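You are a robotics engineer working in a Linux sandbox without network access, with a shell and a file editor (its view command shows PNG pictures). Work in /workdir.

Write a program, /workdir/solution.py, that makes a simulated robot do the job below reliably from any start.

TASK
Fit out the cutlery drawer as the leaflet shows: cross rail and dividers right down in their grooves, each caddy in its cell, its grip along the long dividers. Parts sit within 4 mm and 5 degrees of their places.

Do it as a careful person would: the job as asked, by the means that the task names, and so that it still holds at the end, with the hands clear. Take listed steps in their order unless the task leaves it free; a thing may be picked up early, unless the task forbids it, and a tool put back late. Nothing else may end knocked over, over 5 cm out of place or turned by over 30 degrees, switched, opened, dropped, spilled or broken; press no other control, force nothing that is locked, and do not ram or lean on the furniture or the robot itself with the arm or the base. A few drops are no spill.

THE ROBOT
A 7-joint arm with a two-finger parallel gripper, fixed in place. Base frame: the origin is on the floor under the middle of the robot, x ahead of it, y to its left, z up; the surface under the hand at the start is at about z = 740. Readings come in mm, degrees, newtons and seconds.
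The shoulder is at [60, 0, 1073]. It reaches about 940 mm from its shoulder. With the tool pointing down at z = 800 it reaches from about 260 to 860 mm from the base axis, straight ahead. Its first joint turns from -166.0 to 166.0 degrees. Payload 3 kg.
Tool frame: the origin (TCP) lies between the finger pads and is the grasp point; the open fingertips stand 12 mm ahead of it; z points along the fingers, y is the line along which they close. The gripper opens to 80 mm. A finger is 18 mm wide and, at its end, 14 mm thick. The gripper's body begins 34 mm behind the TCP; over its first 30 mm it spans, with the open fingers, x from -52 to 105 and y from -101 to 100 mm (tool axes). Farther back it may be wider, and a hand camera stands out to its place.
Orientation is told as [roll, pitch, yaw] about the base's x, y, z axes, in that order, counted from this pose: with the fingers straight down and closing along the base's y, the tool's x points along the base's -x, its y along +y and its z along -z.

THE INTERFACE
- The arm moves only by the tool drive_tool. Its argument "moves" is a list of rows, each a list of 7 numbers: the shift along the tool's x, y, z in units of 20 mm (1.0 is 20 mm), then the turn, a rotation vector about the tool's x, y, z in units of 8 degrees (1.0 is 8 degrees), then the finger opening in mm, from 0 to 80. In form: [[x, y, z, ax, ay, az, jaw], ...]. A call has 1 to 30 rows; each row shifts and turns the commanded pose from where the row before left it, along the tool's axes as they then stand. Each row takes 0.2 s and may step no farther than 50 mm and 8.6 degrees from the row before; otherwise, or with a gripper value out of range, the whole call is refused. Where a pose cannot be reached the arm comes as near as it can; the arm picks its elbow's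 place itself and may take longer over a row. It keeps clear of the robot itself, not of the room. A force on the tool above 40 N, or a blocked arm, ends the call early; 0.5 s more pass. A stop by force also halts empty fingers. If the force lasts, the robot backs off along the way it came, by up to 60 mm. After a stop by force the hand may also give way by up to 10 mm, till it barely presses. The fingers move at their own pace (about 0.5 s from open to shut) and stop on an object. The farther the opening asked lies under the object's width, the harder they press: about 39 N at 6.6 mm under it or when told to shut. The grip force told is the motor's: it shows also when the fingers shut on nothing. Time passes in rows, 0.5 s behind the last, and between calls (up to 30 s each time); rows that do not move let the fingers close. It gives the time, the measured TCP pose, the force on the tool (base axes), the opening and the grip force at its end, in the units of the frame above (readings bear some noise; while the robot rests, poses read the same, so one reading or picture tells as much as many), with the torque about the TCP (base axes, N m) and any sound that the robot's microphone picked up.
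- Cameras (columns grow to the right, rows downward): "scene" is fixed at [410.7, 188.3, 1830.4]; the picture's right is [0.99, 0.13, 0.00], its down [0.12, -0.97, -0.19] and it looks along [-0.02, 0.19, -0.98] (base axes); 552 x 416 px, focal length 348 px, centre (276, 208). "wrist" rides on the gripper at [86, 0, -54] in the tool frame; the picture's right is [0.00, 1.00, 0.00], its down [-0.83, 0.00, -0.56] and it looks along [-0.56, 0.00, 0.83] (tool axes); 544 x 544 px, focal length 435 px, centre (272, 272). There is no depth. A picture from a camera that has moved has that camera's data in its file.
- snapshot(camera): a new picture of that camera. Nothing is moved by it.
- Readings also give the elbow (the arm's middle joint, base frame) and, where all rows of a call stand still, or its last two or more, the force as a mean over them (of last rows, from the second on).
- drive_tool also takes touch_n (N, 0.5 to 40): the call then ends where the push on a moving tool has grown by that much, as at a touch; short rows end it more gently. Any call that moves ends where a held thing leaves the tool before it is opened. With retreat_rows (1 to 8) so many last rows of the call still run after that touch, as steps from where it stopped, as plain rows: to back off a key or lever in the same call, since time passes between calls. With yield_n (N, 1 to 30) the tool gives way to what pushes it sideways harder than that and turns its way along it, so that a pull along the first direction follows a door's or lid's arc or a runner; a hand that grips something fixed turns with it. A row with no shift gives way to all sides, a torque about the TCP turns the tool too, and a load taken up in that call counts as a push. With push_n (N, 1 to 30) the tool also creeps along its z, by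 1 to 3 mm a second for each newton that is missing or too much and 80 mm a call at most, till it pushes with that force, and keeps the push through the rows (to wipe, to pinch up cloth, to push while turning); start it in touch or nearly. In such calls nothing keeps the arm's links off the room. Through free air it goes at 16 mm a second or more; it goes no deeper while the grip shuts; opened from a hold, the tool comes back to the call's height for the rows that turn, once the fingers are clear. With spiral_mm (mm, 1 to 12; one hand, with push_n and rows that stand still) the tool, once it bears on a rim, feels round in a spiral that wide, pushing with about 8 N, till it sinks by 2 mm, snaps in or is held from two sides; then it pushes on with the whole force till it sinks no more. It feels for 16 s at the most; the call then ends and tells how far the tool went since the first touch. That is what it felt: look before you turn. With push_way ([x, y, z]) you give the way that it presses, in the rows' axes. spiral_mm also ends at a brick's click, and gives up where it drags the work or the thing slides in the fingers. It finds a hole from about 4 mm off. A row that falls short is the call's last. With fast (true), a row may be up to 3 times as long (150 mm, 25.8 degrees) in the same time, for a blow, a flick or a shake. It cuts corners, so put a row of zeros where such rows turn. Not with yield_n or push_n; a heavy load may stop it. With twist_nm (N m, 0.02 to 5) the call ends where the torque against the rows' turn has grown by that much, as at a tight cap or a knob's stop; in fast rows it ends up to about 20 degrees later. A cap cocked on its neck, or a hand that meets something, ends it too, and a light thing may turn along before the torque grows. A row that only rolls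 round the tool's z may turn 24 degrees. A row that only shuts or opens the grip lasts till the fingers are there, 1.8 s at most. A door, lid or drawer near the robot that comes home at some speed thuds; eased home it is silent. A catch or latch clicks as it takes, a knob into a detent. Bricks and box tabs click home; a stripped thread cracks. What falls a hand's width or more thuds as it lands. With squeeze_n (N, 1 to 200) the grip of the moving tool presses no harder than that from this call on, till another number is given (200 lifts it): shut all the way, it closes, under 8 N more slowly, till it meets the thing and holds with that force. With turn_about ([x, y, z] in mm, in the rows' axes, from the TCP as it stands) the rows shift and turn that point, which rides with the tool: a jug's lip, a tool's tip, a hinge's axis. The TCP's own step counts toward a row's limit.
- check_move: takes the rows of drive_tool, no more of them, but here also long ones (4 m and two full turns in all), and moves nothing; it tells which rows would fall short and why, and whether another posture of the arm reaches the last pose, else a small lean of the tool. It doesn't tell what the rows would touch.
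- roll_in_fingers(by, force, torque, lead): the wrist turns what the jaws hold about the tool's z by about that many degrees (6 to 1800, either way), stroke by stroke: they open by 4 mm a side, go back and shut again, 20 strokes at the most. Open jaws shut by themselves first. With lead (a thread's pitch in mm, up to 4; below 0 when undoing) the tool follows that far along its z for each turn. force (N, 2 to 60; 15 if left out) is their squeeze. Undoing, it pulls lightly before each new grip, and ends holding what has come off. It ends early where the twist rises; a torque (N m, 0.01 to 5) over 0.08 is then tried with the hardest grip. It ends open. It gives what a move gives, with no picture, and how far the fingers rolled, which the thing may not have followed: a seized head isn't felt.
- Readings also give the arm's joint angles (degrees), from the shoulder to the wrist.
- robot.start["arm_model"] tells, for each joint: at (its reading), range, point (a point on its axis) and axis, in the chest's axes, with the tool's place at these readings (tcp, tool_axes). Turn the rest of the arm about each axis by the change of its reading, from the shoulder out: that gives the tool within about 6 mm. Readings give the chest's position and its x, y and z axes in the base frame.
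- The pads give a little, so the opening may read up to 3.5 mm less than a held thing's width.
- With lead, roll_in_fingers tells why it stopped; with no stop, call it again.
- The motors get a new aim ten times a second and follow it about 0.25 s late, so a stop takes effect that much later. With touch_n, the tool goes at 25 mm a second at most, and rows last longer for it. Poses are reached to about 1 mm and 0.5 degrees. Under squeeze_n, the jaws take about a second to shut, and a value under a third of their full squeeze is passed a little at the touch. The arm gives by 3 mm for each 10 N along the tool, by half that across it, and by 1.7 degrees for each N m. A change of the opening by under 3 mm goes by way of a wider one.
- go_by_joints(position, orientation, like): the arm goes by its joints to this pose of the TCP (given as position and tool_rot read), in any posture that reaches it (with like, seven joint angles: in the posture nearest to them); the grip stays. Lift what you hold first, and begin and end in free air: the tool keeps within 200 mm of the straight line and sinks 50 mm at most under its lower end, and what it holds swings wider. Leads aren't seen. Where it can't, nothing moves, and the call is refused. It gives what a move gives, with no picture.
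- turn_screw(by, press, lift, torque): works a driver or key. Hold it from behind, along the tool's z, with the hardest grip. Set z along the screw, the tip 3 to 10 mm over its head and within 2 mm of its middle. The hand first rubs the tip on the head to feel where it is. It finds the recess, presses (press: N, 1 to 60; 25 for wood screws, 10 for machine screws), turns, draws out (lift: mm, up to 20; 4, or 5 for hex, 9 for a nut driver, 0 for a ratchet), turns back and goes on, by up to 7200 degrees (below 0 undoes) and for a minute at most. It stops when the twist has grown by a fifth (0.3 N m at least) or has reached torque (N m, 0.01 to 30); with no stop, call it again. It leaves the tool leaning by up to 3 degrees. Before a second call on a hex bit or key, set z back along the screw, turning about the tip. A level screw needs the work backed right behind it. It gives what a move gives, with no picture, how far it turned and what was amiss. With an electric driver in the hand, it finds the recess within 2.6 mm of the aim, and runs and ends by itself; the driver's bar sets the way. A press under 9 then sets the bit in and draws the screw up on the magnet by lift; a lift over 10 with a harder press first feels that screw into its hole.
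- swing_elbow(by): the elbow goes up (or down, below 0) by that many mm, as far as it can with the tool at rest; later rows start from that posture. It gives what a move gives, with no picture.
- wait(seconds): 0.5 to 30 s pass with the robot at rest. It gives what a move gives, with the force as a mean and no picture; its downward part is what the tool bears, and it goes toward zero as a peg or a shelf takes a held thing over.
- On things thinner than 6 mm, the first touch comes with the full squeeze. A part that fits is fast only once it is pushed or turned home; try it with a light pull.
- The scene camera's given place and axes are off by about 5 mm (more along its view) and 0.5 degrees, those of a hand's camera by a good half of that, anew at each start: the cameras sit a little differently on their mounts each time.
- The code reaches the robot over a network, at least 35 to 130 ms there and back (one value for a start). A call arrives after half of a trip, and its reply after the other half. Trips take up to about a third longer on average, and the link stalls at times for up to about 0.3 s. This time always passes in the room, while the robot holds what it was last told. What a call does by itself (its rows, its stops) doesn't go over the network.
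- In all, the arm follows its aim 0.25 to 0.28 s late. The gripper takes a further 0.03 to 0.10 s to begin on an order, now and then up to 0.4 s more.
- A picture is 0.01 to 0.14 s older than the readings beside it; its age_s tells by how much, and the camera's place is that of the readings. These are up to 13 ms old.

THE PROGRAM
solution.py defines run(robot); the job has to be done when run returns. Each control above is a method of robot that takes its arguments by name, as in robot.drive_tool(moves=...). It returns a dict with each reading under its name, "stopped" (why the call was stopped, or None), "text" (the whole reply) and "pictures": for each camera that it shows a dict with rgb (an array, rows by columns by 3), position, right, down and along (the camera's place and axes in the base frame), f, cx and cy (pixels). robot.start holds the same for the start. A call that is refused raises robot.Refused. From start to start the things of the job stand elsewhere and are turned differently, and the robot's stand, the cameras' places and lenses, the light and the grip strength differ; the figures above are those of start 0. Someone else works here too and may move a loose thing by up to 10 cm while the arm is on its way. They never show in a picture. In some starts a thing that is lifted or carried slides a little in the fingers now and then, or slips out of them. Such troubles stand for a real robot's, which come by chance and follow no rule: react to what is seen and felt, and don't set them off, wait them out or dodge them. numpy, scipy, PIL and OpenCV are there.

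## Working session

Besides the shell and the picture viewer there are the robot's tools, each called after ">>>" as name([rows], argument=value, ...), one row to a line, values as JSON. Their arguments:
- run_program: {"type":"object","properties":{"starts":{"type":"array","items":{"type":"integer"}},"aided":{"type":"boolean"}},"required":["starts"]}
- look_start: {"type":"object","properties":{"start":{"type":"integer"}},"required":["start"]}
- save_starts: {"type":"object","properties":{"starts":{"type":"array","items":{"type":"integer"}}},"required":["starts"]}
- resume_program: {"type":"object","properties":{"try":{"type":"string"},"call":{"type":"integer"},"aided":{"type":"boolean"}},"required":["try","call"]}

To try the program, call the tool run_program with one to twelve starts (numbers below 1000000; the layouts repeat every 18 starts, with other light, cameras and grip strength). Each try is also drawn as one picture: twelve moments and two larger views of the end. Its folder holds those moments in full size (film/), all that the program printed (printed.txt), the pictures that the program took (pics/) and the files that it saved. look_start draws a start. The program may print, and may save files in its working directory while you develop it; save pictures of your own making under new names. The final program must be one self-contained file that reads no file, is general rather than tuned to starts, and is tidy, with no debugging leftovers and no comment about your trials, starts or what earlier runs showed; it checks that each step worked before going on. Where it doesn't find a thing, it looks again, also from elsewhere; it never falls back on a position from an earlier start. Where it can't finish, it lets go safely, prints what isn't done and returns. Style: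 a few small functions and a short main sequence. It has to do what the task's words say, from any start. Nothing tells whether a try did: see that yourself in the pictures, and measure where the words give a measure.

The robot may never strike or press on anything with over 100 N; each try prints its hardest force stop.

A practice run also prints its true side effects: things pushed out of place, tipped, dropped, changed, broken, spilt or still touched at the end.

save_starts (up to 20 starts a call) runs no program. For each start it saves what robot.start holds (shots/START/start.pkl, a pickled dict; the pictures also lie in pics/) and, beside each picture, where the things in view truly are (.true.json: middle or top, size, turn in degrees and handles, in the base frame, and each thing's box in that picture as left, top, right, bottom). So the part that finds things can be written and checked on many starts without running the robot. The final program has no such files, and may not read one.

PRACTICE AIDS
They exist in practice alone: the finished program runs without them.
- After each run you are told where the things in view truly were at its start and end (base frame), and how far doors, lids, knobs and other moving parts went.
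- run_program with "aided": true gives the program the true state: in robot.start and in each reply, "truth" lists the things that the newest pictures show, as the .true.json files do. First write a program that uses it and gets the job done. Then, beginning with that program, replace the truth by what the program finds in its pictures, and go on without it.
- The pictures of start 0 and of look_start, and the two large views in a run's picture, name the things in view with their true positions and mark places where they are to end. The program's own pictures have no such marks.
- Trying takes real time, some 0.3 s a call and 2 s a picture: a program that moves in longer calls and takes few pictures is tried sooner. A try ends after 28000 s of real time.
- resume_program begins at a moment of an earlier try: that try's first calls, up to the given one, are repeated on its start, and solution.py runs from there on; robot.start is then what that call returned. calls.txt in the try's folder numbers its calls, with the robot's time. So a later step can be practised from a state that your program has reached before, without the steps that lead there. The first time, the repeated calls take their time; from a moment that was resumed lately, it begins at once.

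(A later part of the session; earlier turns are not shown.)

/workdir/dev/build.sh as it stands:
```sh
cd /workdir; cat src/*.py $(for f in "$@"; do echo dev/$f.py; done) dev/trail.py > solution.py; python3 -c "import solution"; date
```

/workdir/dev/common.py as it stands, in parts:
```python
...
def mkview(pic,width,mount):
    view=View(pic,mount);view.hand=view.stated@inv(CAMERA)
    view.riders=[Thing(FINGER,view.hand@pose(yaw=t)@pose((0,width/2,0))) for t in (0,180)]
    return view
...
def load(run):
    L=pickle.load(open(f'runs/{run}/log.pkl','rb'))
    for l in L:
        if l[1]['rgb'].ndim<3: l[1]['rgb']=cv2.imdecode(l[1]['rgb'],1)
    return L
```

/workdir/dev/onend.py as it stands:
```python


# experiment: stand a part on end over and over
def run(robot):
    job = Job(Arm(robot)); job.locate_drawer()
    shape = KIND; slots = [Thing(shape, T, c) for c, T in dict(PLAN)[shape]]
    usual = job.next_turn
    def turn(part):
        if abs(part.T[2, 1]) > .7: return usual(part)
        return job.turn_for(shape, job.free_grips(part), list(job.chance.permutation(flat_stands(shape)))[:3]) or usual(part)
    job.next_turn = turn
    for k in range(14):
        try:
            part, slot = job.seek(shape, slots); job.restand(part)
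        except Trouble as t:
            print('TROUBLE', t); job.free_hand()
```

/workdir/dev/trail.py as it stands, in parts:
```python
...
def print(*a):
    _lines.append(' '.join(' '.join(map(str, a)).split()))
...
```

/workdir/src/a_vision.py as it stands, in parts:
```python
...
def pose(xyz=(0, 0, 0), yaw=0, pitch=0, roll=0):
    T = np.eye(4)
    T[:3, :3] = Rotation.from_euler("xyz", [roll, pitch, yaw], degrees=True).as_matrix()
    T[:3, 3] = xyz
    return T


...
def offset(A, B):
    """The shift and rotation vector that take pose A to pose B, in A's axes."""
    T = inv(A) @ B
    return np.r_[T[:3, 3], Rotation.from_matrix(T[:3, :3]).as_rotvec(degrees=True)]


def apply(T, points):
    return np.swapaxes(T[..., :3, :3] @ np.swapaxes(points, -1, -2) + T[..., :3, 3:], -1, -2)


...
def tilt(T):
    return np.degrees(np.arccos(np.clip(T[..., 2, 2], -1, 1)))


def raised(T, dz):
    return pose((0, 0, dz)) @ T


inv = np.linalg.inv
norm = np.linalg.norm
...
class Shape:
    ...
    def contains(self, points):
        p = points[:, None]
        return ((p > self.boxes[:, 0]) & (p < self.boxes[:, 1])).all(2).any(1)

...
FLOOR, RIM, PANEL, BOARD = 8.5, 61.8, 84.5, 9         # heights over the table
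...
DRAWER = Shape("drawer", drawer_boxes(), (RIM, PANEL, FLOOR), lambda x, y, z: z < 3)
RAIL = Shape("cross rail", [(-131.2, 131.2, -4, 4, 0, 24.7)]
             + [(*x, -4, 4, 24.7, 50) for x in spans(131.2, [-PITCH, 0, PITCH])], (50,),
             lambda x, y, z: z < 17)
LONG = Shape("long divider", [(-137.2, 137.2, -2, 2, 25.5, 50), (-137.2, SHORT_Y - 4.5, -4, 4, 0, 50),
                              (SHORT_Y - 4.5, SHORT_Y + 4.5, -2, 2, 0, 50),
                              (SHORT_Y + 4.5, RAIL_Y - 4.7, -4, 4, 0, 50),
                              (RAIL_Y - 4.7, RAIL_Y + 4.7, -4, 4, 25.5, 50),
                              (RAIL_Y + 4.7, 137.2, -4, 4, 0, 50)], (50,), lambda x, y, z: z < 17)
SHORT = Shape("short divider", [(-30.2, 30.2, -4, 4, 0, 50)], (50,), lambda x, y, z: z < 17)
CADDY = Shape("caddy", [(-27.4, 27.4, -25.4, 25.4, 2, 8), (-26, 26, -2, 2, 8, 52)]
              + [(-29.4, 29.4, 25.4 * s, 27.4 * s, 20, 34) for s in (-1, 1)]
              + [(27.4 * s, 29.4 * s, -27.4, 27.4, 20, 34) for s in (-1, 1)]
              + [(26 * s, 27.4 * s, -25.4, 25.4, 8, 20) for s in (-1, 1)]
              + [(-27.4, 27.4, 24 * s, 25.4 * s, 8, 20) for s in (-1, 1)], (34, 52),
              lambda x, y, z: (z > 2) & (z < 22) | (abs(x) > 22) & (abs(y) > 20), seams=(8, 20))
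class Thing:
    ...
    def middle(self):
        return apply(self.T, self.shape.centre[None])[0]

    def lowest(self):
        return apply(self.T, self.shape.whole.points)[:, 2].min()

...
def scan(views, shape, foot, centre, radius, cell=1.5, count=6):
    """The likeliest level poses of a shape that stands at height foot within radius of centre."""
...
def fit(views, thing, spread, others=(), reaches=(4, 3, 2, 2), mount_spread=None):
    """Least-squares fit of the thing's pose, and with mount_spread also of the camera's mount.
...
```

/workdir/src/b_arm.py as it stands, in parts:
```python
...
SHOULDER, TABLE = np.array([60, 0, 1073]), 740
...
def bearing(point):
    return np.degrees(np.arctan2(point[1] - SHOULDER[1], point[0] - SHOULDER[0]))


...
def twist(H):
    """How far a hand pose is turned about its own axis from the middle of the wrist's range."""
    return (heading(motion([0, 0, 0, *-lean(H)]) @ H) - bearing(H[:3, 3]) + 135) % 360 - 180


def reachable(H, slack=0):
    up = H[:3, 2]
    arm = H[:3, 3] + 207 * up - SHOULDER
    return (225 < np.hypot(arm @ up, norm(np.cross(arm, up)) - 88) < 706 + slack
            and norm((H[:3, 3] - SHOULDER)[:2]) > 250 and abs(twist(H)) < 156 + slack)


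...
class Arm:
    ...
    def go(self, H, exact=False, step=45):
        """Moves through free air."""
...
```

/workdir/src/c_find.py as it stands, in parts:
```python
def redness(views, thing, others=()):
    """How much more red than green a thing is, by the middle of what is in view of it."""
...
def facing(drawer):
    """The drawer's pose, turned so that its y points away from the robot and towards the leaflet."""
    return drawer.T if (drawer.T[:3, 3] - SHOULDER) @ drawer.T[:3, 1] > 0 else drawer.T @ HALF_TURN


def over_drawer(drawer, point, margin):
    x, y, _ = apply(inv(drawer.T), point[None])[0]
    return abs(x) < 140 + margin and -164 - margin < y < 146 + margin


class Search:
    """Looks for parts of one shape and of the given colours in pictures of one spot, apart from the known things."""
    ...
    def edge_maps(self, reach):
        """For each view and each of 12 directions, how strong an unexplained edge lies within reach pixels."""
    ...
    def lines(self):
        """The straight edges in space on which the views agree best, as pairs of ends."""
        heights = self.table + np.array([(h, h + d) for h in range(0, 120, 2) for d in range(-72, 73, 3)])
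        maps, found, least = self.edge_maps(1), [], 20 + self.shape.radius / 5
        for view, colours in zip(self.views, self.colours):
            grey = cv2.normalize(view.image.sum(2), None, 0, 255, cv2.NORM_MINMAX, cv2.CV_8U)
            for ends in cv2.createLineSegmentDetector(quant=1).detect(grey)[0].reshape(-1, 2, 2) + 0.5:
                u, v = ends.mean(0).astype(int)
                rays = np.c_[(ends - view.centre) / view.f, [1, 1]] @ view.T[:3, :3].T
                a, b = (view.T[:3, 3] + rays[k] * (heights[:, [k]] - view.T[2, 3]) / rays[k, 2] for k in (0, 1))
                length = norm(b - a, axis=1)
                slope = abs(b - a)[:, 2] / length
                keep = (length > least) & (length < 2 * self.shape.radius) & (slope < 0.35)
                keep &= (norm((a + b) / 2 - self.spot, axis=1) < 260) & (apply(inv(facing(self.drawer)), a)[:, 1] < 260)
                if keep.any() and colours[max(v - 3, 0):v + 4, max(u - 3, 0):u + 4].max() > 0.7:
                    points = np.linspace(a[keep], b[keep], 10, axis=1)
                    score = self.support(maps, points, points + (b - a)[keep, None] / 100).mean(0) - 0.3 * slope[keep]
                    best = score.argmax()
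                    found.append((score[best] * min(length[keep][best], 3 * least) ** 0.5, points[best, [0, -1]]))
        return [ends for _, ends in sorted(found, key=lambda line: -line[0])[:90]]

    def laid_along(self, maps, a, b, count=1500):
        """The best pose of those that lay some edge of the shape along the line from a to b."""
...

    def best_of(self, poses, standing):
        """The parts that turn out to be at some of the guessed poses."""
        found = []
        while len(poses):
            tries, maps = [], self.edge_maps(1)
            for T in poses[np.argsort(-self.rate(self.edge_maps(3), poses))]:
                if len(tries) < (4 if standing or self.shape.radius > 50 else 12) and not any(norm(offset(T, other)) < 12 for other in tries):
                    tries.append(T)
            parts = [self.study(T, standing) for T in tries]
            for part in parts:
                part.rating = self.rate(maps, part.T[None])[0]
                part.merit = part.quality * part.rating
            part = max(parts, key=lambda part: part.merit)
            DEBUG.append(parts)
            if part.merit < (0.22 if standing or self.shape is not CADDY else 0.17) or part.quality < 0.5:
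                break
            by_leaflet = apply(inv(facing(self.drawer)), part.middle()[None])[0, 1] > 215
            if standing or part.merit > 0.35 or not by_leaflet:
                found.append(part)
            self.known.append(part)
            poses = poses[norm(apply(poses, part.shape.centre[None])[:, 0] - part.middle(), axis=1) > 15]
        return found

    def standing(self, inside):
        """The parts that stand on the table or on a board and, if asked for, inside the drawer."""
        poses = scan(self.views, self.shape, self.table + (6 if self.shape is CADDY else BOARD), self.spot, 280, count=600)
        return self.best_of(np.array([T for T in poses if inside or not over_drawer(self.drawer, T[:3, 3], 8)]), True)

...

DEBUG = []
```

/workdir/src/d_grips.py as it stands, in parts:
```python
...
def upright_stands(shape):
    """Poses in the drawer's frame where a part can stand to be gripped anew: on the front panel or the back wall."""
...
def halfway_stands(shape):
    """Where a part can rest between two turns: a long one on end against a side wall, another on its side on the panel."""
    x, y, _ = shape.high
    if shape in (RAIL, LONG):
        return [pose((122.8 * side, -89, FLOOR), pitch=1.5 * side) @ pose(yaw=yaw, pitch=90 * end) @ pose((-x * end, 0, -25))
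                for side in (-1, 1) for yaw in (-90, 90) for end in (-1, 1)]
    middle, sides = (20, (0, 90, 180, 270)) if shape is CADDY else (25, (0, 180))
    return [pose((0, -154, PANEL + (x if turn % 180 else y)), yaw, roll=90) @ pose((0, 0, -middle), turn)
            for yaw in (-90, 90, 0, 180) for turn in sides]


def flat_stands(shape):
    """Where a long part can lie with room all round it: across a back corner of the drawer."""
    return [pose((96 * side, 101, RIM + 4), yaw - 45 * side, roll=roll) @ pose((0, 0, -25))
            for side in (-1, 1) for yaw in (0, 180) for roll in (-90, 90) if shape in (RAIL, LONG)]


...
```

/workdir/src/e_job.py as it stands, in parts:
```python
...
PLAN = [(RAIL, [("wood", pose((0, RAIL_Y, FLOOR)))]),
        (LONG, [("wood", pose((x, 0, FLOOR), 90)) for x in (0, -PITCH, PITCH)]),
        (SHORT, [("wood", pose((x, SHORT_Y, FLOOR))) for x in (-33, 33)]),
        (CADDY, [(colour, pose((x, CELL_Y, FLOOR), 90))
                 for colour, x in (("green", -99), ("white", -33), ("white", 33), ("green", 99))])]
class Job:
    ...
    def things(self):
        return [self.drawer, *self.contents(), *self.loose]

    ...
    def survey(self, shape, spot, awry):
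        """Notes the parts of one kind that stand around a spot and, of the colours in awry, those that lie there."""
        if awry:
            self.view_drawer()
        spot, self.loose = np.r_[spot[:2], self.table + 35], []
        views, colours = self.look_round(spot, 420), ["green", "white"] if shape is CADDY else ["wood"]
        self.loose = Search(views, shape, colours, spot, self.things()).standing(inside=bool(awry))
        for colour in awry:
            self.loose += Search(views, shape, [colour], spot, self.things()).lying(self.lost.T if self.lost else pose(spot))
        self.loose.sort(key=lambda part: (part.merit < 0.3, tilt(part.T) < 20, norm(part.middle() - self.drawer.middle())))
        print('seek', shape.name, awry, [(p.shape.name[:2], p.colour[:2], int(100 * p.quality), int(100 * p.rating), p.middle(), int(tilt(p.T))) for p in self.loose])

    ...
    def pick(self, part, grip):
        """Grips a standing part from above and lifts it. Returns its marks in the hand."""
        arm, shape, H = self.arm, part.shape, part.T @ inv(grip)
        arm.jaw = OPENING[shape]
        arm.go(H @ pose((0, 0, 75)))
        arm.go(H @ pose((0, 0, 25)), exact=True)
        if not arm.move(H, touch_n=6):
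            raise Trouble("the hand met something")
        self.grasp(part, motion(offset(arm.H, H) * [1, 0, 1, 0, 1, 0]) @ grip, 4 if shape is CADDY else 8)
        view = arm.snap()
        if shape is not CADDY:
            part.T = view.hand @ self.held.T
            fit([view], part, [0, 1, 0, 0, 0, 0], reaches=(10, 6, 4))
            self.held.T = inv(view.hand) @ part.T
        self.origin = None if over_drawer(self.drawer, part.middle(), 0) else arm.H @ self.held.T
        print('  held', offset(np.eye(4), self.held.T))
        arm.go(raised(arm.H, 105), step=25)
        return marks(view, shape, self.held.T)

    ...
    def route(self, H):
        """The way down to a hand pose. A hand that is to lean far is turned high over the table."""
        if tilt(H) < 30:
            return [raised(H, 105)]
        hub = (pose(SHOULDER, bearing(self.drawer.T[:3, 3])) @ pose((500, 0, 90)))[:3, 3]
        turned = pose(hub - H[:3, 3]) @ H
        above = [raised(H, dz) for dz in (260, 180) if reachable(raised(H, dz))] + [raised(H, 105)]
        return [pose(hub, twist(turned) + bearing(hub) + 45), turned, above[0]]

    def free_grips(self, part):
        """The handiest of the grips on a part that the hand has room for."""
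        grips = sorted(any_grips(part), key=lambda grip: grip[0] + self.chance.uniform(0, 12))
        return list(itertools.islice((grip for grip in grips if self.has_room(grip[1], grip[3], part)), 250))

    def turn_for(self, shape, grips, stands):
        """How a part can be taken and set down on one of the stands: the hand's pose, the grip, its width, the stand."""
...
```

View /tmp/a.png

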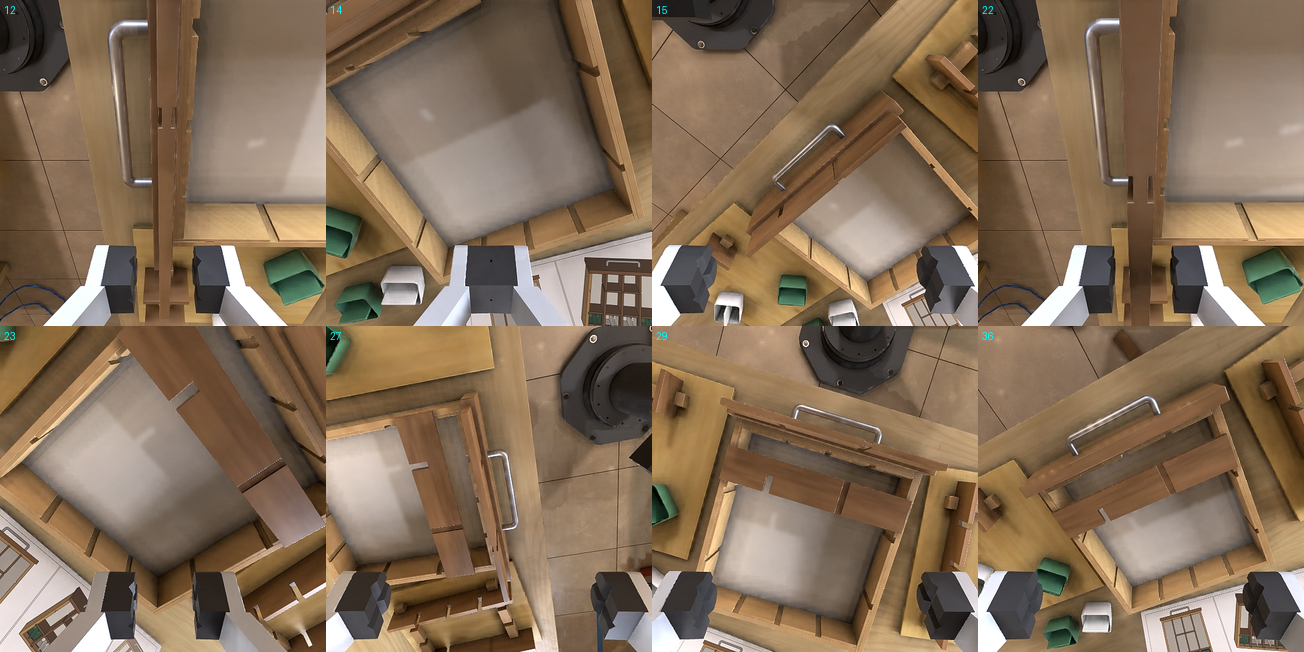

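```bash
cd /workdir; cat dev/common.py; cat > dev/mk_cases.py <<'E'
exec(open('dev/common.py').read())
import re,multiprocessing as mp
SH={s.name:s for s in (RAIL,LONG,SHORT,CADDY)}
def one(d):
    out=[]; L=None; last=[]; seen=[]
    for line in open(d+'/log.txt'):
        if line[0]=='#': last.append(int(line[1:]))
        m=re.match(r"seek (.*?) \[('.*?')\] ",line)
        if not m: continue
        L=L or load(d[5:]); idx=last[-3:]
        if L[idx[0]][4] is None: return []
        truth={}
        for i in last[-5:]:
            for t in L[i][4]: truth[(t['name'],tuple(np.round(np.array(t['centre'])/3)))]=t
        truth=list(truth.values()); dr=[t for t in truth if t['name']=='cutlery drawer box']
        if not dr: continue
        DT=pose((*dr[-1]['centre'][:2],740),dr[-1]['yaw'])@pose((0,25,0))
        drawer=Thing(DRAWER,DT); placed=[]; rest=[]
        for t in truth:
            sh=[s for n,s in SH.items() if n in t['name']]
            if not sh: continue
            c=apply(inv(DT),np.array([t['centre']]))[0]
            home=[T for _,T in dict(PLAN)[sh[0]] if norm(c-T[:3,3]-[0,0,25])<4]
            if home: placed.append((sh[0].name,home[0]))
            elif sh[0].name==m[1]: rest.append(t)
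        key=sorted(tuple(np.round(np.array(t['centre'])/15)) for t in rest)
        if key in seen: continue
        seen.append(key)
        vs=[mkview(*L[i][1:4]) for i in last[-5:]]
        fit(vs[:2],drawer,[3,3,0,0,0,1],[Thing(SH[n],DT@T) for n,T in placed],reaches=(8,5,3,2,2))
        drawer.redness=redness(vs,drawer)
        # the spot: where the three optical axes meet
        A=sum(np.eye(3)-np.outer(v.T[:3,2],v.T[:3,2]) for v in vs[2:]); b=sum((np.eye(3)-np.outer(v.T[:3,2],v.T[:3,2]))@v.T[:3,3] for v in vs[2:])
        spot=np.linalg.solve(A,b); spot[2]=775
        out.append(dict(name=f'{d[5:]}#{idx[0]}',shape=m[1],colours=eval('['+m[2]+']'),DT=drawer.T,red=drawer.redness,placed=placed,truth=rest,spot=spot,pics=[L[i][1:4] for i in idx]))
    return out
with mp.Pool(2) as P: C=sum(P.map(one,sorted(d for d in glob.glob('runs/0*') if int(d[5:8])>=19 and glob.glob(d+'/log.txt') and glob.glob(d+'/log.pkl'))),[])
import os; os.makedirs('dev/awry',exist_ok=True)
for k,c in enumerate(C): pickle.dump(c,open(f'dev/awry/{k:03}.pkl','wb'))
import builtins; builtins.print(len(C),{n:sum(c['shape']==n for c in C) for n in SH})
E
sh dev/build.sh; OMP_NUM_THREADS=1 python3 dev/mk_cases.py
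```

```text
import sys,time,pickle,json,glob
src=''.join(open(f).read() for f in sorted(glob.glob('src/*.py')))
exec(compile(src,'solution','exec'))
np.set_printoptions(suppress=True,linewidth=220,precision=1)
def mkview(pic,width,mount):
    view=View(pic,mount);view.hand=view.stated@inv(CAMERA)
    view.riders=[Thing(FINGER,view.hand@pose(yaw=t)@pose((0,width/2,0))) for t in (0,180)]
    return view
def truth(s):
    seen={}
    for c in ('scene','wrist'):
        for t in json.load(open(f'shots/{s%18}/pics/000_{c}.true.json'))['things']: seen[(t['name'],tuple(t['centre']))]=t
    return list(seen.values())
from PIL import Image
def draw(view,things,sc=2):
    im=cv2.resize(np.clip(view.rgb*(120/view.rgb.mean()),0,255).astype(np.uint8),None,fx=sc,fy=sc,interpolation=cv2.INTER_CUBIC)
    for th in things:
        a,uv,n,w=view.trace(th,[t for t in things if t is not th],2)
        p=view.project(apply(th.T,a));e=((p-uv)*n).sum(1)
        for (u,v),e,w in zip(p,e,w): cv2.circle(im,(int(u*sc),int(v*sc)),1,(0,0,255) if w==0 else (0,255,0) if abs(e)<.9 else (255,0,0),-1)
    return im
def load(run):
    L=pickle.load(open(f'runs/{run}/log.pkl','rb'))
    for l in L:
        if l[1]['rgb'].ndim<3: l[1]['rgb']=cv2.imdecode(l[1]['rgb'],1)
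    return L
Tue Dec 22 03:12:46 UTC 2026
84 {'cross rail': 39, 'long divider': 34, 'short divider': 5, 'caddy': 6}
```

```bash
cd /workdir; grep -cE "^seek (caddy|short divider) \['" runs/0{19,22,23,28,31,34}*/log.txt | grep -v ':0' | tr '\n' ' '; python3 - <<'E'
import pickle,glob
print([ (c['name'],c['shape'][:2]) for c in (pickle.load(open(f,'rb')) for f in sorted(glob.glob('dev/awry/*'))) if c['shape'][0] in 's' or c['shape']=='caddy'])
L=pickle.load(open('runs/028_start6/log.pkl','rb')); print([l[4] is None for l in L][:5]); print(L[60][4])
E
```

```text
runs/031_start0/log.txt:1 runs/031_start13/log.txt:1 runs/031_start16/log.txt:6 runs/034_start30/log.txt:1 runs/034_start34/log.txt:1 runs/034_start37/log.txt:2 runs/034_start38/log.txt:1 [('031_start0#40', 'sh'), ('031_start13#73', 'ca'), ('031_start16#47', 'sh'), ('031_start16#56', 'sh'), ('031_start16#69', 'sh'), ('031_start16#92', 'sh'), ('034_start30#67', 'ca'), ('034_start34#69', 'ca'), ('034_start37#82', 'ca'), ('034_start37#91', 'ca'), ('034_start38#74', 'ca')]
[False, False, False, False, False]
[{'name': 'cutlery drawer box', 'centre': [260.0, 443.0, 782.0], 'size': [296.0, 342.0, 85.0], 'yaw': -44.0, 'tilt': 0, 'foot_top_z': [740.0, 825.0]}, {'name': 'notched cross rail', 'centre': [325.0, 510.0, 773.0], 'size': [263.0, 8.0, 50.0], 'yaw': 136.0, 'tilt': 0, 'foot_top_z': [748.0, 798.0]}, {'name': 'long divider', 'centre': [326.0, 416.0, 773.0], 'size': [275.0, 8.0, 50.0], 'yaw': 46.0, 'tilt': 0, 'foot_top_z': [748.0, 798.0]}, {'name': 'long divider', 'centre': [230.0, 508.0, 773.0], 'size': [275.0, 8.0, 50.0], 'yaw': 46.0, 'tilt': 0, 'foot_top_z': [748.0, 798.0]}, {'name': 'long divider', 'centre': [278.0, 461.0, 773.0], 'size': [275.0, 8.0, 50.0], 'yaw': 46.0, 'tilt': 0, 'foot_top_z': [748.0, 798.0]},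 {'name': 'short divider', 'centre': [225.0, 456.0, 773.0], 'size': [61.0, 8.0, 50.0], 'yaw': 135.0, 'tilt': 0, 'foot_top_z': [748.0, 798.0]}, {'name': 'short divider', 'centre': [289.0, 449.0, 903.0], 'size': [61.0, 8.0, 50.0], 'yaw': -44.0, 'tilt': 180, 'foot_top_z': [878.0, 928.0]}, {'name': 'green caddy', 'centre': [478.0, 189.0, 775.0], 'size': [55.0, 59.0, 52.0], 'yaw': 91.0, 'tilt': 0, 'foot_top_z': [749.0, 801.0]}, {'name': 'white caddy', 'centre': [600.0, 236.0, 775.0], 'size': [55.0, 59.0, 52.0], 'yaw': -65.0, 'tilt': 0, 'foot_top_z': [749.0, 801.0]}, {'name': 'white caddy', 'centre': [497.0, 348.0, 775.0], 'size': [55.0, 59.0, 52.0], 'yaw': -161.0, 'tilt': 0, 'foot_top_z': [749.0, 801.0]}, {'name': 'green caddy', 'centre': [645.0, 337.0, 766.0], 'size': [55.0, 59.0, 52.0], 'yaw': -100.0, 'tilt': 0, 'foot_top_z': [740.0, 792.0]}, {'name': 'cutlery drawer leaflet', 'centre': [464.0, 749.0, 873.0], 'size': [420.0, 193.0, 265.0], 'yaw': -51.0, 'tilt': 0, 'foot_top_z': [740.0, 1005.0]}, {'name': 'cutlery drawer parts board', 'centre': [79.0, 701.0, 752.0], 'size': [250.0, 300.0, 25.0], 'yaw': -41.0, 'tilt': 0, 'foot_top_z': [740.0, 765.0]}, {'name': 'cutlery drawer parts board', 'centre': [501.0, 184.0, 752.0], 'size': [250.0, 300.0, 25.0], 'yaw': -38.0, 'tilt': 0, 'foot_top_z': [740.0, 765.0]}]
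```

```bash
cd /workdir; grep -h '^seek' runs/028_start6/log.txt | cut -c1-60 | head -8; python3 - <<'E'
s=open('dev/mk_cases.py').read()
s=s.replace('''r"seek (.*?) \\[('.*?')\\] "''','''r"seek (.*?) (True|\\['.*?'\\]) "''').replace('''colours=eval('['+m[2]+']')''','''colours=eval(m[2]) if m[2]!='True' else ['green','white'] if m[1]=='caddy' else ['wood']''')
open('dev/mk_cases.py','w').write(s)
E
OMP_NUM_THREADS=1 python3 dev/mk_cases.py
cat > dev/t_awry.py <<'E'
exec(open('dev/common.py').read())
import multiprocessing as mp, builtins
SH={s.name:s for s in (RAIL,LONG,SHORT,CADDY)}
def print(*a): pass
def one(f):
    c=pickle.load(open(f,'rb')); t0=time.time()
    j=Job.__new__(Job); j.drawer=Thing(DRAWER,c['DT']); j.drawer.redness=c['red']; j.table=c['DT'][2,3]
    j.placed=[Thing(SH[n],T) for n,T in c['placed']]; j.lost=None; j.loose=[]
    vs=[mkview(*p) for p in c['pics']]
    j.view_drawer=lambda:None; j.look_round=lambda *a:vs
    j.survey(SH[c['shape']],c['spot'],c['colours'])
    found=[p for p in j.loose if p.shape.name==c['shape'] and p.colour in c['colours']]
    truth=[t for t in c['truth'] if c['shape']!='caddy' or t['name'].split()[0] in c['colours']]
    def err(p,t):
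        P=apply(p.T,p.shape.whole.points); return min(norm(p.middle()-t['centre']),norm((P.min(0)+P.max(0))/2-t['centre']))
    miss=[(np.round(apply(inv(facing(j.drawer)),np.array([t['centre']]))[0]).astype(int).tolist(),t['tilt']) for t in truth if norm((t['centre']-c['spot'])[:2])<200 and not any(err(p,t)<8 for p in found)]
    false=[(np.round(apply(inv(facing(j.drawer)),p.middle()[None])[0]).astype(int).tolist(),int(tilt(p.T)),round(float(p.merit),2)) for p in found if not any(err(p,t)<8 for t in c['truth'])]
    return f[-7:-4],c['name'],c['shape'][:2],miss,false,time.time()-t0
if __name__=='__main__':
  fs=[f'dev/awry/{int(a):03}.pkl' for a in sys.argv[1:]] or sorted(glob.glob('dev/awry/*'))
  with mp.Pool(2) as P: R=P.map(one,fs,1)
  for r in R:
    if r[3] or r[4] or len(sys.argv)>1: builtins.print(*r[:3],'MISS',r[3],'FALSE',r[4])
  builtins.print(len(R),'missed',sum(len(r[3]) for r in R),'false',sum(len(r[4]) for r in R),'time',np.mean([r[5] for r in R]))
E
OMP_NUM_THREADS=1 timeout 570 python3 dev/t_awry.py
```

```text
seek cross rail False [('cr', 'wo', 87, 58, array([134.1, 65
seek short divider False [('sh', 'wo', 87, 47, array([403.4,
seek short divider True [('sh', 'wo', 91, 63, array([344.1, 
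seek short divider True [('sh', 'wo', 85, 48, array([ 95. , 
seek caddy False [('ca', 'wh', 78, 62, array([497.3, 348.2, 
119 {'cross rail': 48, 'long divider': 46, 'short divider': 11, 'caddy': 14}
Still running in the background as job /tmp/bash_jobs.1000/4121dce9dba1 (pid 8540).
```

```bash
cd /workdir; sleep 20; cat /tmp/bash_jobs.1000/4121dce9dba1/stdout | tail -5; pkill -f t_awry; OMP_NUM_THREADS=1 nohup python3 dev/t_awry.py > /tmp/awry0.txt 2>&1 &
sleep 540; cat /tmp/awry0.txt
```

```text
seek short divider False [('sh', 'wo', 87, 47, array([403.4,
seek short divider True [('sh', 'wo', 91, 63, array([344.1, 
seek short divider True [('sh', 'wo', 85, 48, array([ 95. , 
seek caddy False [('ca', 'wh', 78, 62, array([497.3, 348.2, 
119 {'cross rail': 48, 'long divider': 46, 'short divider': 11, 'caddy': 14}
```

```bash
sleep 200; cat /tmp/awry0.txt; pgrep -f t_awry
```

```text
8584
8587
8588
```

```bash
cd /workdir; cp -r src src_v5; python3 - <<'E'
def sub(f,a,b):
    s=open(f).read(); assert s.count(a)==1,(f,a,s.count(a)); open(f,'w').write(s.replace(a,b))
F='src/c_find.py'
s=open(F).read()
a=s.index('    def standing(self'); b=s.index('DEBUG = []')
s=s[:a]+'''    def upright(self, inside):
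        """Guesses at where parts stand, in or against the drawer or else away from it."""
        poses = scan(self.views, self.shape, self.table + (6 if self.shape is CADDY else BOARD), self.spot, 280, count=600)
        return [T for T in poses if over_drawer(self.drawer, T[:3, 3], 8) == inside]

    def standing(self):
        """The parts that stand on the table or on a board."""
        return self.best_of(np.array(self.upright(inside=False)), True)

    def lying(self, guess):
        """The parts that lie or stand anyhow."""
        maps = self.edge_maps(3)
        along_lines = [self.laid_along(maps, *ends) for ends in self.lines()]
        return self.best_of(np.array([guess, *self.upright(inside=True), *along_lines]), False)


'''+s[b:]
open(F,'w').write(s)
sub('src/e_job.py','.standing(inside=bool(awry))','.standing()')
E
top -bn1 | head -12; sleep 240; cat /tmp/awry0.txt
```

```text
top - 03:36:20 up 10:49,  0 users,  load average: 2.18, 2.17, 1.77
Tasks: 75 total, 3 running, 72 sleep, 0 d-sleep, 0 stopped, 0 zombie
%Cpu(s):100.0 us,  0.0 sy,  0.0 ni,  0.0 id,  0.0 wa,  0.0 hi,  0.0 si,  0.0 st 
MiB Mem :   3991.8 total,   3009.9 free,    750.7 used,    469.3 buff/cache     
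MiB Swap:      0.0 total,      0.0 free,      0.0 used.   3241.1 avail Mem 

  PID USER      PR  NI    VIRT    RES    SHR S  %CPU  %MEM     TIME+ COMMAND
 8587 agent     20   0  629612 253732  24672 R 103.5   6.2  12:27.06 python3.13
 8588 agent     20   0  580232 204608  24672 R  98.6   5.0  12:26.67 python3.13
    1 root      10 -10   67880  13016   9564 S   0.0   0.3   3:43.84 process_a+
    2 root      20   0       0      0      0 S   0.0   0.0   0:00.05 kthreadd
    3 root      20   0       0      0      0 S   0.0   0.0   0:00.00 pool_work+
```

```bash
for i in $(seq 56); do pgrep -f t_awry.py >/dev/null || break; sleep 10; done; cat /tmp/awry0.txt
```

```text
001 019_start1#89 ca MISS [([324, 21, 35], 0)] FALSE []
003 019_start15#45 sh MISS [] FALSE [([342, -160, 17], 9, 0.24)]
004 019_start2#12 cr MISS [([-241, -26, 34], 0)] FALSE []
014 023_start16#13 cr MISS [] FALSE [([-213, 2, 5], 89, 0.3)]
021 023_start8#19 lo MISS [([-151, 4, 25], 0)] FALSE [([-150, -12, 28], 0, 0.24)]
026 028_start10#46 sh MISS [] FALSE [([192, -117, 5], 89, 0.23)]
029 028_start16#48 sh MISS [] FALSE [([301, -150, 10], 62, 0.24)]
030 028_start16#71 sh MISS [] FALSE [([312, -152, 47], 164, 0.28)]
032 028_start6#46 sh MISS [] FALSE [([361, -159, 34], 168, 0.27), ([284, -189, 67], 16, 0.24)]
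033 028_start6#55 sh MISS [] FALSE [([-175, -8, 19], 157, 0.27)]
040 029_start15#32 cr MISS [([-131, -90, 139], 90)] FALSE []
045 029_start2#59 cr MISS [([128, 89, 139], 90)] FALSE []
052 030_start2#13 cr MISS [] FALSE [([-213, -39, 6], 91, 0.29)]
061 031_start0#40 sh MISS [] FALSE [([292, -132, 30], 79, 0.25)]
071 031_start16#47 sh MISS [] FALSE [([290, -148, 19], 170, 0.23)]
072 031_start16#56 sh MISS [([-101, -150, 110], 0)] FALSE [([-185, -99, 53], 162, 0.28)]
073 031_start16#69 sh MISS [] FALSE [([306, -166, 14], 50, 0.26), ([410, -193, 8], 83, 0.23)]
074 031_start16#92 sh MISS [] FALSE [([311, -151, 22], 168, 0.32), ([329, 61, 71], 22, 0.24)]
080 032_start26#109 cr MISS [] FALSE [([-218, 15, 2], 94, 0.28)]
083 032_start26#133 cr MISS [] FALSE [([-254, -8, 11], 172, 0.25), ([-432, 16, 43], 117, 0.23)]
090 032_start8#125 cr MISS [] FALSE [([-410, -13, 44], 120, 0.22)]
104 034_start36#31 lo MISS [([-145, -5, 25], 0)] FALSE []
106 034_start37#82 ca MISS [] FALSE [([154, 203, 62], 127, 0.21)]
109 036_start36#17 lo MISS [([-149, -9, 25], 0)] FALSE [([-175, -29, 29], 150, 0.24)]
114 036_start36#66 lo MISS [([-134, -89, 145], 90)] FALSE []
115 037_start36#15 lo MISS [([1, -154, 110], 0)] FALSE []
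116 037_start36#25 lo MISS [([1, -155, 110], 0)] FALSE []
117 037_start36#33 lo MISS [([-80, -236, -736], 90)] FALSE []
118 037_start36#49 lo MISS [([-183, -215, 10], 91), ([-80, -236, -736], 90)] FALSE [([-191, -137, 28], 91, 0.22)]
119 missed 14 false 24 time 16.790589677185572
```

```bash
cd /workdir; python3 -c "
import pickle
for k in (115,116):
  c=pickle.load(open(f'dev/awry/{k}.pkl','rb')); print([(t['centre'],t['yaw'],t['tilt']) for t in c['truth']])"; OMP_NUM_THREADS=1 python3 dev/t_awry.py 115 116 104 109 21 4
```

```text
[([170.0, 737.0, 774.0], 53.0, 0), ([210.0, 706.0, 774.0], 53.0, 0), ([371.0, 384.0, 850.0], -45.0, 0)]
[([170.0, 737.0, 774.0], 53.0, 0), ([425.0, 436.0, 806.0], -45.0, 90), ([371.0, 384.0, 850.0], -45.0, 0)]
115 037_start36#15 lo MISS [([1, -154, 110], 0)] FALSE []
116 037_start36#25 lo MISS [([1, -155, 110], 0)] FALSE []
104 034_start36#31 lo MISS [([-145, -5, 25], 0)] FALSE []
109 036_start36#17 lo MISS [([-149, -9, 25], 0)] FALSE [([-175, -29, 29], 150, 0.24)]
021 023_start8#19 lo MISS [([-151, 4, 25], 0)] FALSE [([-150, -12, 28], 0, 0.24)]
004 019_start2#12 cr MISS [([-241, -26, 34], 0)] FALSE []
6 missed 6 false 2 time 17.34715982278188
```

```bash
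cd /workdir; sed -i 's/for h in range(0, 120, 2)/for h in range(0, 140, 2)/' src/c_find.py; OMP_NUM_THREADS=1 python3 dev/t_awry.py 115 116 72 4; cat >> dev/t_awry.py <<'E'
E
cat > dev/t_one.py <<'E'
exec(open('dev/t_awry.py').read().split("if __name__")[0])
f=f'dev/awry/{int(sys.argv[1]):03}.pkl'; builtins.print(one(f)); c=pickle.load(open(f,'rb'))
for parts in DEBUG: builtins.print([(np.round(apply(inv(c['DT']),p.middle()[None])[0]).astype(int).tolist(),int(tilt(p.T)),round(float(p.quality),2),round(float(p.rating),2),round(float(p.tint),2)) for p in parts])
E
OMP_NUM_THREADS=1 python3 dev/t_one.py 115
```

```text
115 037_start36#15 lo MISS [([1, -154, 110], 0)] FALSE []
116 037_start36#25 lo MISS [([1, -155, 110], 0)] FALSE []
072 031_start16#56 sh MISS [] FALSE [([-185, -99, 53], 162, 0.28)]
004 019_start2#12 cr MISS [([-241, -26, 34], 0)] FALSE []
4 missed 3 false 1 time 17.04125076532364
('115', '037_start36#15', 'lo', [([1, -154, 110], 0)], [], 16.619678020477295)
[([-158, -151, 34], 0, 0.46, 0.25, 0.01), ([-242, -27, 35], 0, 0.94, 0.22, 0.16), ([-187, -1, 31], 0, 0.39, 0.21, 0.06), ([-191, -39, 32], 0, 0.35, 0.21, 0.06)]
[([-36, -155, 22], 3, 0.61, 0.27, -0.26), ([1, -152, 57], 174, 0.0, 0.46, -0.26), ([-32, -158, 60], 177, 0.65, 0.35, -0.26), ([-28, -157, 61], 4, 0.6, 0.38, -0.26)]
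[([-10, -159, 60], 0, 0.68, 0.13, -0.26), ([-29, -146, 36], 172, 0.83, 0.3, -0.26), ([-15, -158, 80], 173, 0.63, 0.16, 0.08), ([-2, -159, 87], 170, 0.51, 0.23, 0.07)]
[([-10, -159, 60], 0, 0.68, 0.13, -0.26), ([-15, -158, 80], 173, 0.63, 0.16, 0.08), ([-2, -159, 87], 170, 0.51, 0.23, 0.07), ([-21, -162, 119], 13, 0.43, 0.23, 0.08)]
```

```bash
cd /workdir; python3 - <<'E'
def sub(f,a,b):
    s=open(f).read(); assert s.count(a)==1,(f,a,s.count(a)); open(f,'w').write(s.replace(a,b))
F='src/c_find.py'
sub(F,'''    def lying(self, guess):''','''    def lying(self, guesses):''')
sub(F,'''np.array([guess, *self.upright''','''np.array([*guesses, *self.upright''')
sub(F,'''                if len(tries) < (4 if standing or self.shape.radius > 50 else 12) and not any(norm(offset(T, other)) < 12 for other in tries):
                    tries.append(T)
''','''                if len(tries) == (4 if standing or self.shape.radius > 50 else 12):
                    break
                if not self.sunk(T) and not any(norm(offset(T, other)) < 12 for other in tries):
                    tries.append(T)
''')
sub(F,'''    def best_of(self''','''    def sunk(self, T):
        """Whether much of the shape in pose T would be inside the drawer's wood."""
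        return DRAWER.contains(apply(inv(self.drawer.T) @ T, self.shape.whole.points[self.probe])).mean() > 0.4

    def best_of(self''')
sub(F,'''            part = max(parts, key=lambda part: part.merit)
            DEBUG.append(parts)
            if part.merit <''','''            part = max(parts, key=lambda part: part.merit, default=None)
            DEBUG.append(parts)
            if not part or part.merit <''')
sub('src/e_job.py','''        for colour in awry:
            self.loose += Search(views, shape, [colour], spot, self.things()).lying(self.lost.T if self.lost else pose(spot))
''','''        guesses = [self.drawer.T @ T for T in upright_stands(shape) + halfway_stands(shape) + flat_stands(shape)]
        guesses += [self.lost.T] if self.lost else []
        for colour in awry:
            self.loose += Search(views, shape, [colour], spot, self.things()).lying(guesses)
''')
E
OMP_NUM_THREADS=1 python3 dev/t_awry.py 115 116 72 4 40 45 114 118;  OMP_NUM_THREADS=1 nohup python3 dev/t_awry.py > /tmp/awry1.txt 2>&1 &
```

```text
115 037_start36#15 lo MISS [] FALSE [([-214, -41, 15], 110, 0.23)]
116 037_start36#25 lo MISS [([1, -155, 110], 0)] FALSE []
072 031_start16#56 sh MISS [] FALSE [([-185, -99, 53], 162, 0.28)]
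004 019_start2#12 cr MISS [([-241, -26, 34], 0)] FALSE []
040 029_start15#32 cr MISS [([-131, -90, 139], 90)] FALSE []
045 029_start2#59 cr MISS [([128, 89, 139], 90)] FALSE []
114 036_start36#66 lo MISS [([-134, -89, 145], 90)] FALSE []
118 037_start36#49 lo MISS [([-183, -215, 10], 91), ([-80, -236, -736], 90)] FALSE [([-191, -137, 28], 91, 0.22)]
8 missed 7 false 3 time 16.00952059030533
```

```bash
cd /workdir; python3 - <<'E'
def sub(f,a,b):
    s=open(f).read(); assert s.count(a)==1,(f,a,s.count(a)); open(f,'w').write(s.replace(a,b))
J='src/e_job.py'
sub(J,'''        arm.go(raised(arm.H, 105), step=25)
        return marks''','''        arm.go(raised(arm.H, np.clip(self.table + PANEL + 30 - part.lowest(), 30, 105)), step=25)
        return marks''')
sub(J,'''        hub = (pose(SHOULDER, bearing(self.drawer.T[:3, 3])) @ pose((500, 0, 90)))[:3, 3]
        turned = pose(hub - H[:3, 3]) @ H
        above = [raised(H, dz) for dz in (260, 180) if reachable(raised(H, dz))] + [raised(H, 105)]
        return [pose(hub, twist(turned) + bearing(hub) + 45), turned, above[0]]
''','''        middle = self.drawer.T[:3, 3]
        for radius in np.linspace(min(620, norm((middle - SHOULDER)[:2])), 500, 4):
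            hub = (pose(SHOULDER, bearing(middle)) @ pose((radius, 0, 60)))[:3, 3]
            turned = pose(hub - H[:3, 3]) @ H
            if reachable(turned, slack=-15):
                break
        above = [raised(H, dz) for dz in (260, 180) if reachable(raised(H, dz))] + [raised(H, 105)]
        return [pose(hub, twist(turned) + bearing(hub) + 45), turned, above[0]]
''')
sub(J,"is turned high over the table","is turned high over the drawer")
sub('src/d_grips.py','''pose((122.8 * side, -89, FLOOR), pitch=1.5 * side) @ pose(yaw=yaw, pitch=90 * end) @ pose((-x * end, 0, -25))
                for side in''','''pose((122.8 * side, at, FLOOR), pitch=1.5 * side) @ pose(yaw=yaw, pitch=90 * end) @ pose((-x * end, 0, -25))
                for at in (14, -89) for side in''')
sub('dev/onend.py','''list(job.chance.permutation(flat_stands(shape)))[:3]) or usual(part)''','''flat_stands(shape)) or job.turn_for(shape, job.free_grips(part), halfway_stands(shape)) or usual(part)''')
sub('dev/onend.py','abs(part.T[2, 1]) > .7','abs(part.T[2, 1]) > .7 or k > 9')
E
sh dev/build.sh onend tg
```

```text
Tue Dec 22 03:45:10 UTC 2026
```

>>> run_program(starts=[33,29], aided=true)

```text
start 33: the program ran to its end; ended at 941 s after 448 calls; force stops 0; side effects: none; picture: runs/038_start33/film.png
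truly, at the start (base frame, mm): cutlery drawer box middle [368.0, 400.0, 782.0], turned -44.0 degrees; notched cross rail middle [174.0, 526.0, 774.0], turned 48.0 degrees; long divider middle [63.0, 626.0, 774.0], turned 48.0 degrees; long divider middle [100.0, 593.0, 774.0], turned 48.0 degrees; long divider middle [137.0, 559.0, 774.0], turned 48.0 degrees; short divider middle [470.0, 78.0, 774.0], turned 53.0 degrees; short divider middle [534.0, 30.0, 774.0], turned 53.0 degrees; green caddy middle [545.0, 164.0, 775.0], turned -113.0 degrees; white caddy middle [601.0, 98.0, 775.0], turned 35.0 degrees; white caddy middle [614.0, 312.0, 772.0], turned -96.0 degrees; green caddy middle [716.0, 139.0, 775.0], turned -56.0 degrees; cutlery drawer parts board middle [118.0, 576.0, 752.0], turned -42.0 degrees
truly, at the end (base frame, mm): cutlery drawer box middle [368.0, 400.0, 782.0], turned -44.0 degrees; notched cross rail middle [174.0, 526.0, 774.0], turned 48.0 degrees; long divider middle [63.0, 626.0, 774.0], turned 48.0 degrees; long divider middle [100.0, 593.0, 774.0], turned 48.0 degrees; long divider middle [280.0, 306.0, 850.0], turned -44.0 degrees; short divider middle [470.0, 78.0, 774.0], turned 53.0 degrees; short divider middle [534.0, 30.0, 774.0], turned 53.0 degrees; green caddy middle [545.0, 164.0, 775.0], turned -113.0 degrees; white caddy middle [601.0, 98.0, 775.0], turned 35.0 degrees; white caddy middle [614.0, 312.0, 772.0], turned -96.0 degrees; green caddy middle [716.0, 139.0, 775.0], turned -56.0 degrees; cutlery drawer parts board middle [118.0, 576.0, 752.0], turned -42.0 degrees; cutlery drawer parts board middle [566.0, 137.0, 752.0], turned -37.0 degrees
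0 seated; []

start 29: the program ran to its end; ended at 873 s after 417 calls; force stops 0; side effects: none; picture: runs/038_start29/film.png
truly, at the start (base frame, mm): cutlery drawer box middle [360.0, 540.0, 782.0], turned -43.0 degrees; notched cross rail middle [197.0, 710.0, 774.0], turned 43.0 degrees; long divider middle [95.0, 819.0, 774.0], turned 43.0 degrees; long divider middle [129.0, 783.0, 774.0], turned 43.0 degrees; long divider middle [163.0, 746.0, 774.0], turned 43.0 degrees; short divider middle [460.0, 227.0, 774.0], turned 52.0 degrees; short divider middle [522.0, 177.0, 774.0], turned 52.0 degrees; green caddy middle [481.0, 317.0, 775.0], turned -14.0 degrees; white caddy middle [568.0, 235.0, 775.0], turned -130.0 degrees; white caddy middle [552.0, 433.0, 775.0], turned -82.0 degrees; green caddy middle [678.0, 356.0, 775.0], turned 168.0 degrees
truly, at the end (base frame, mm): cutlery drawer box middle [360.0, 540.0, 782.0], turned -43.0 degrees; notched cross rail middle [197.0, 710.0, 774.0], turned 43.0 degrees; long divider middle [95.0, 819.0, 774.0], turned 43.0 degrees; long divider middle [272.0, 445.0, 850.0], turned -42.0 degrees; long divider middle [375.0, 698.0, 806.0], turned 0.0 degrees; short divider middle [522.0, 177.0, 774.0], turned 52.0 degrees; white caddy middle [568.0, 235.0, 775.0], turned -130.0 degrees; white caddy middle [552.0, 433.0, 775.0], turned -82.0 degrees; green caddy middle [678.0, 356.0, 775.0], turned 168.0 degrees; cutlery drawer parts board middle [556.0, 284.0, 752.0], turned -38.0 degrees; cutlery drawer parts board middle [146.0, 764.0, 752.0], turned -47.0 degrees
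0 seated; ['long divider is out of reach']
```

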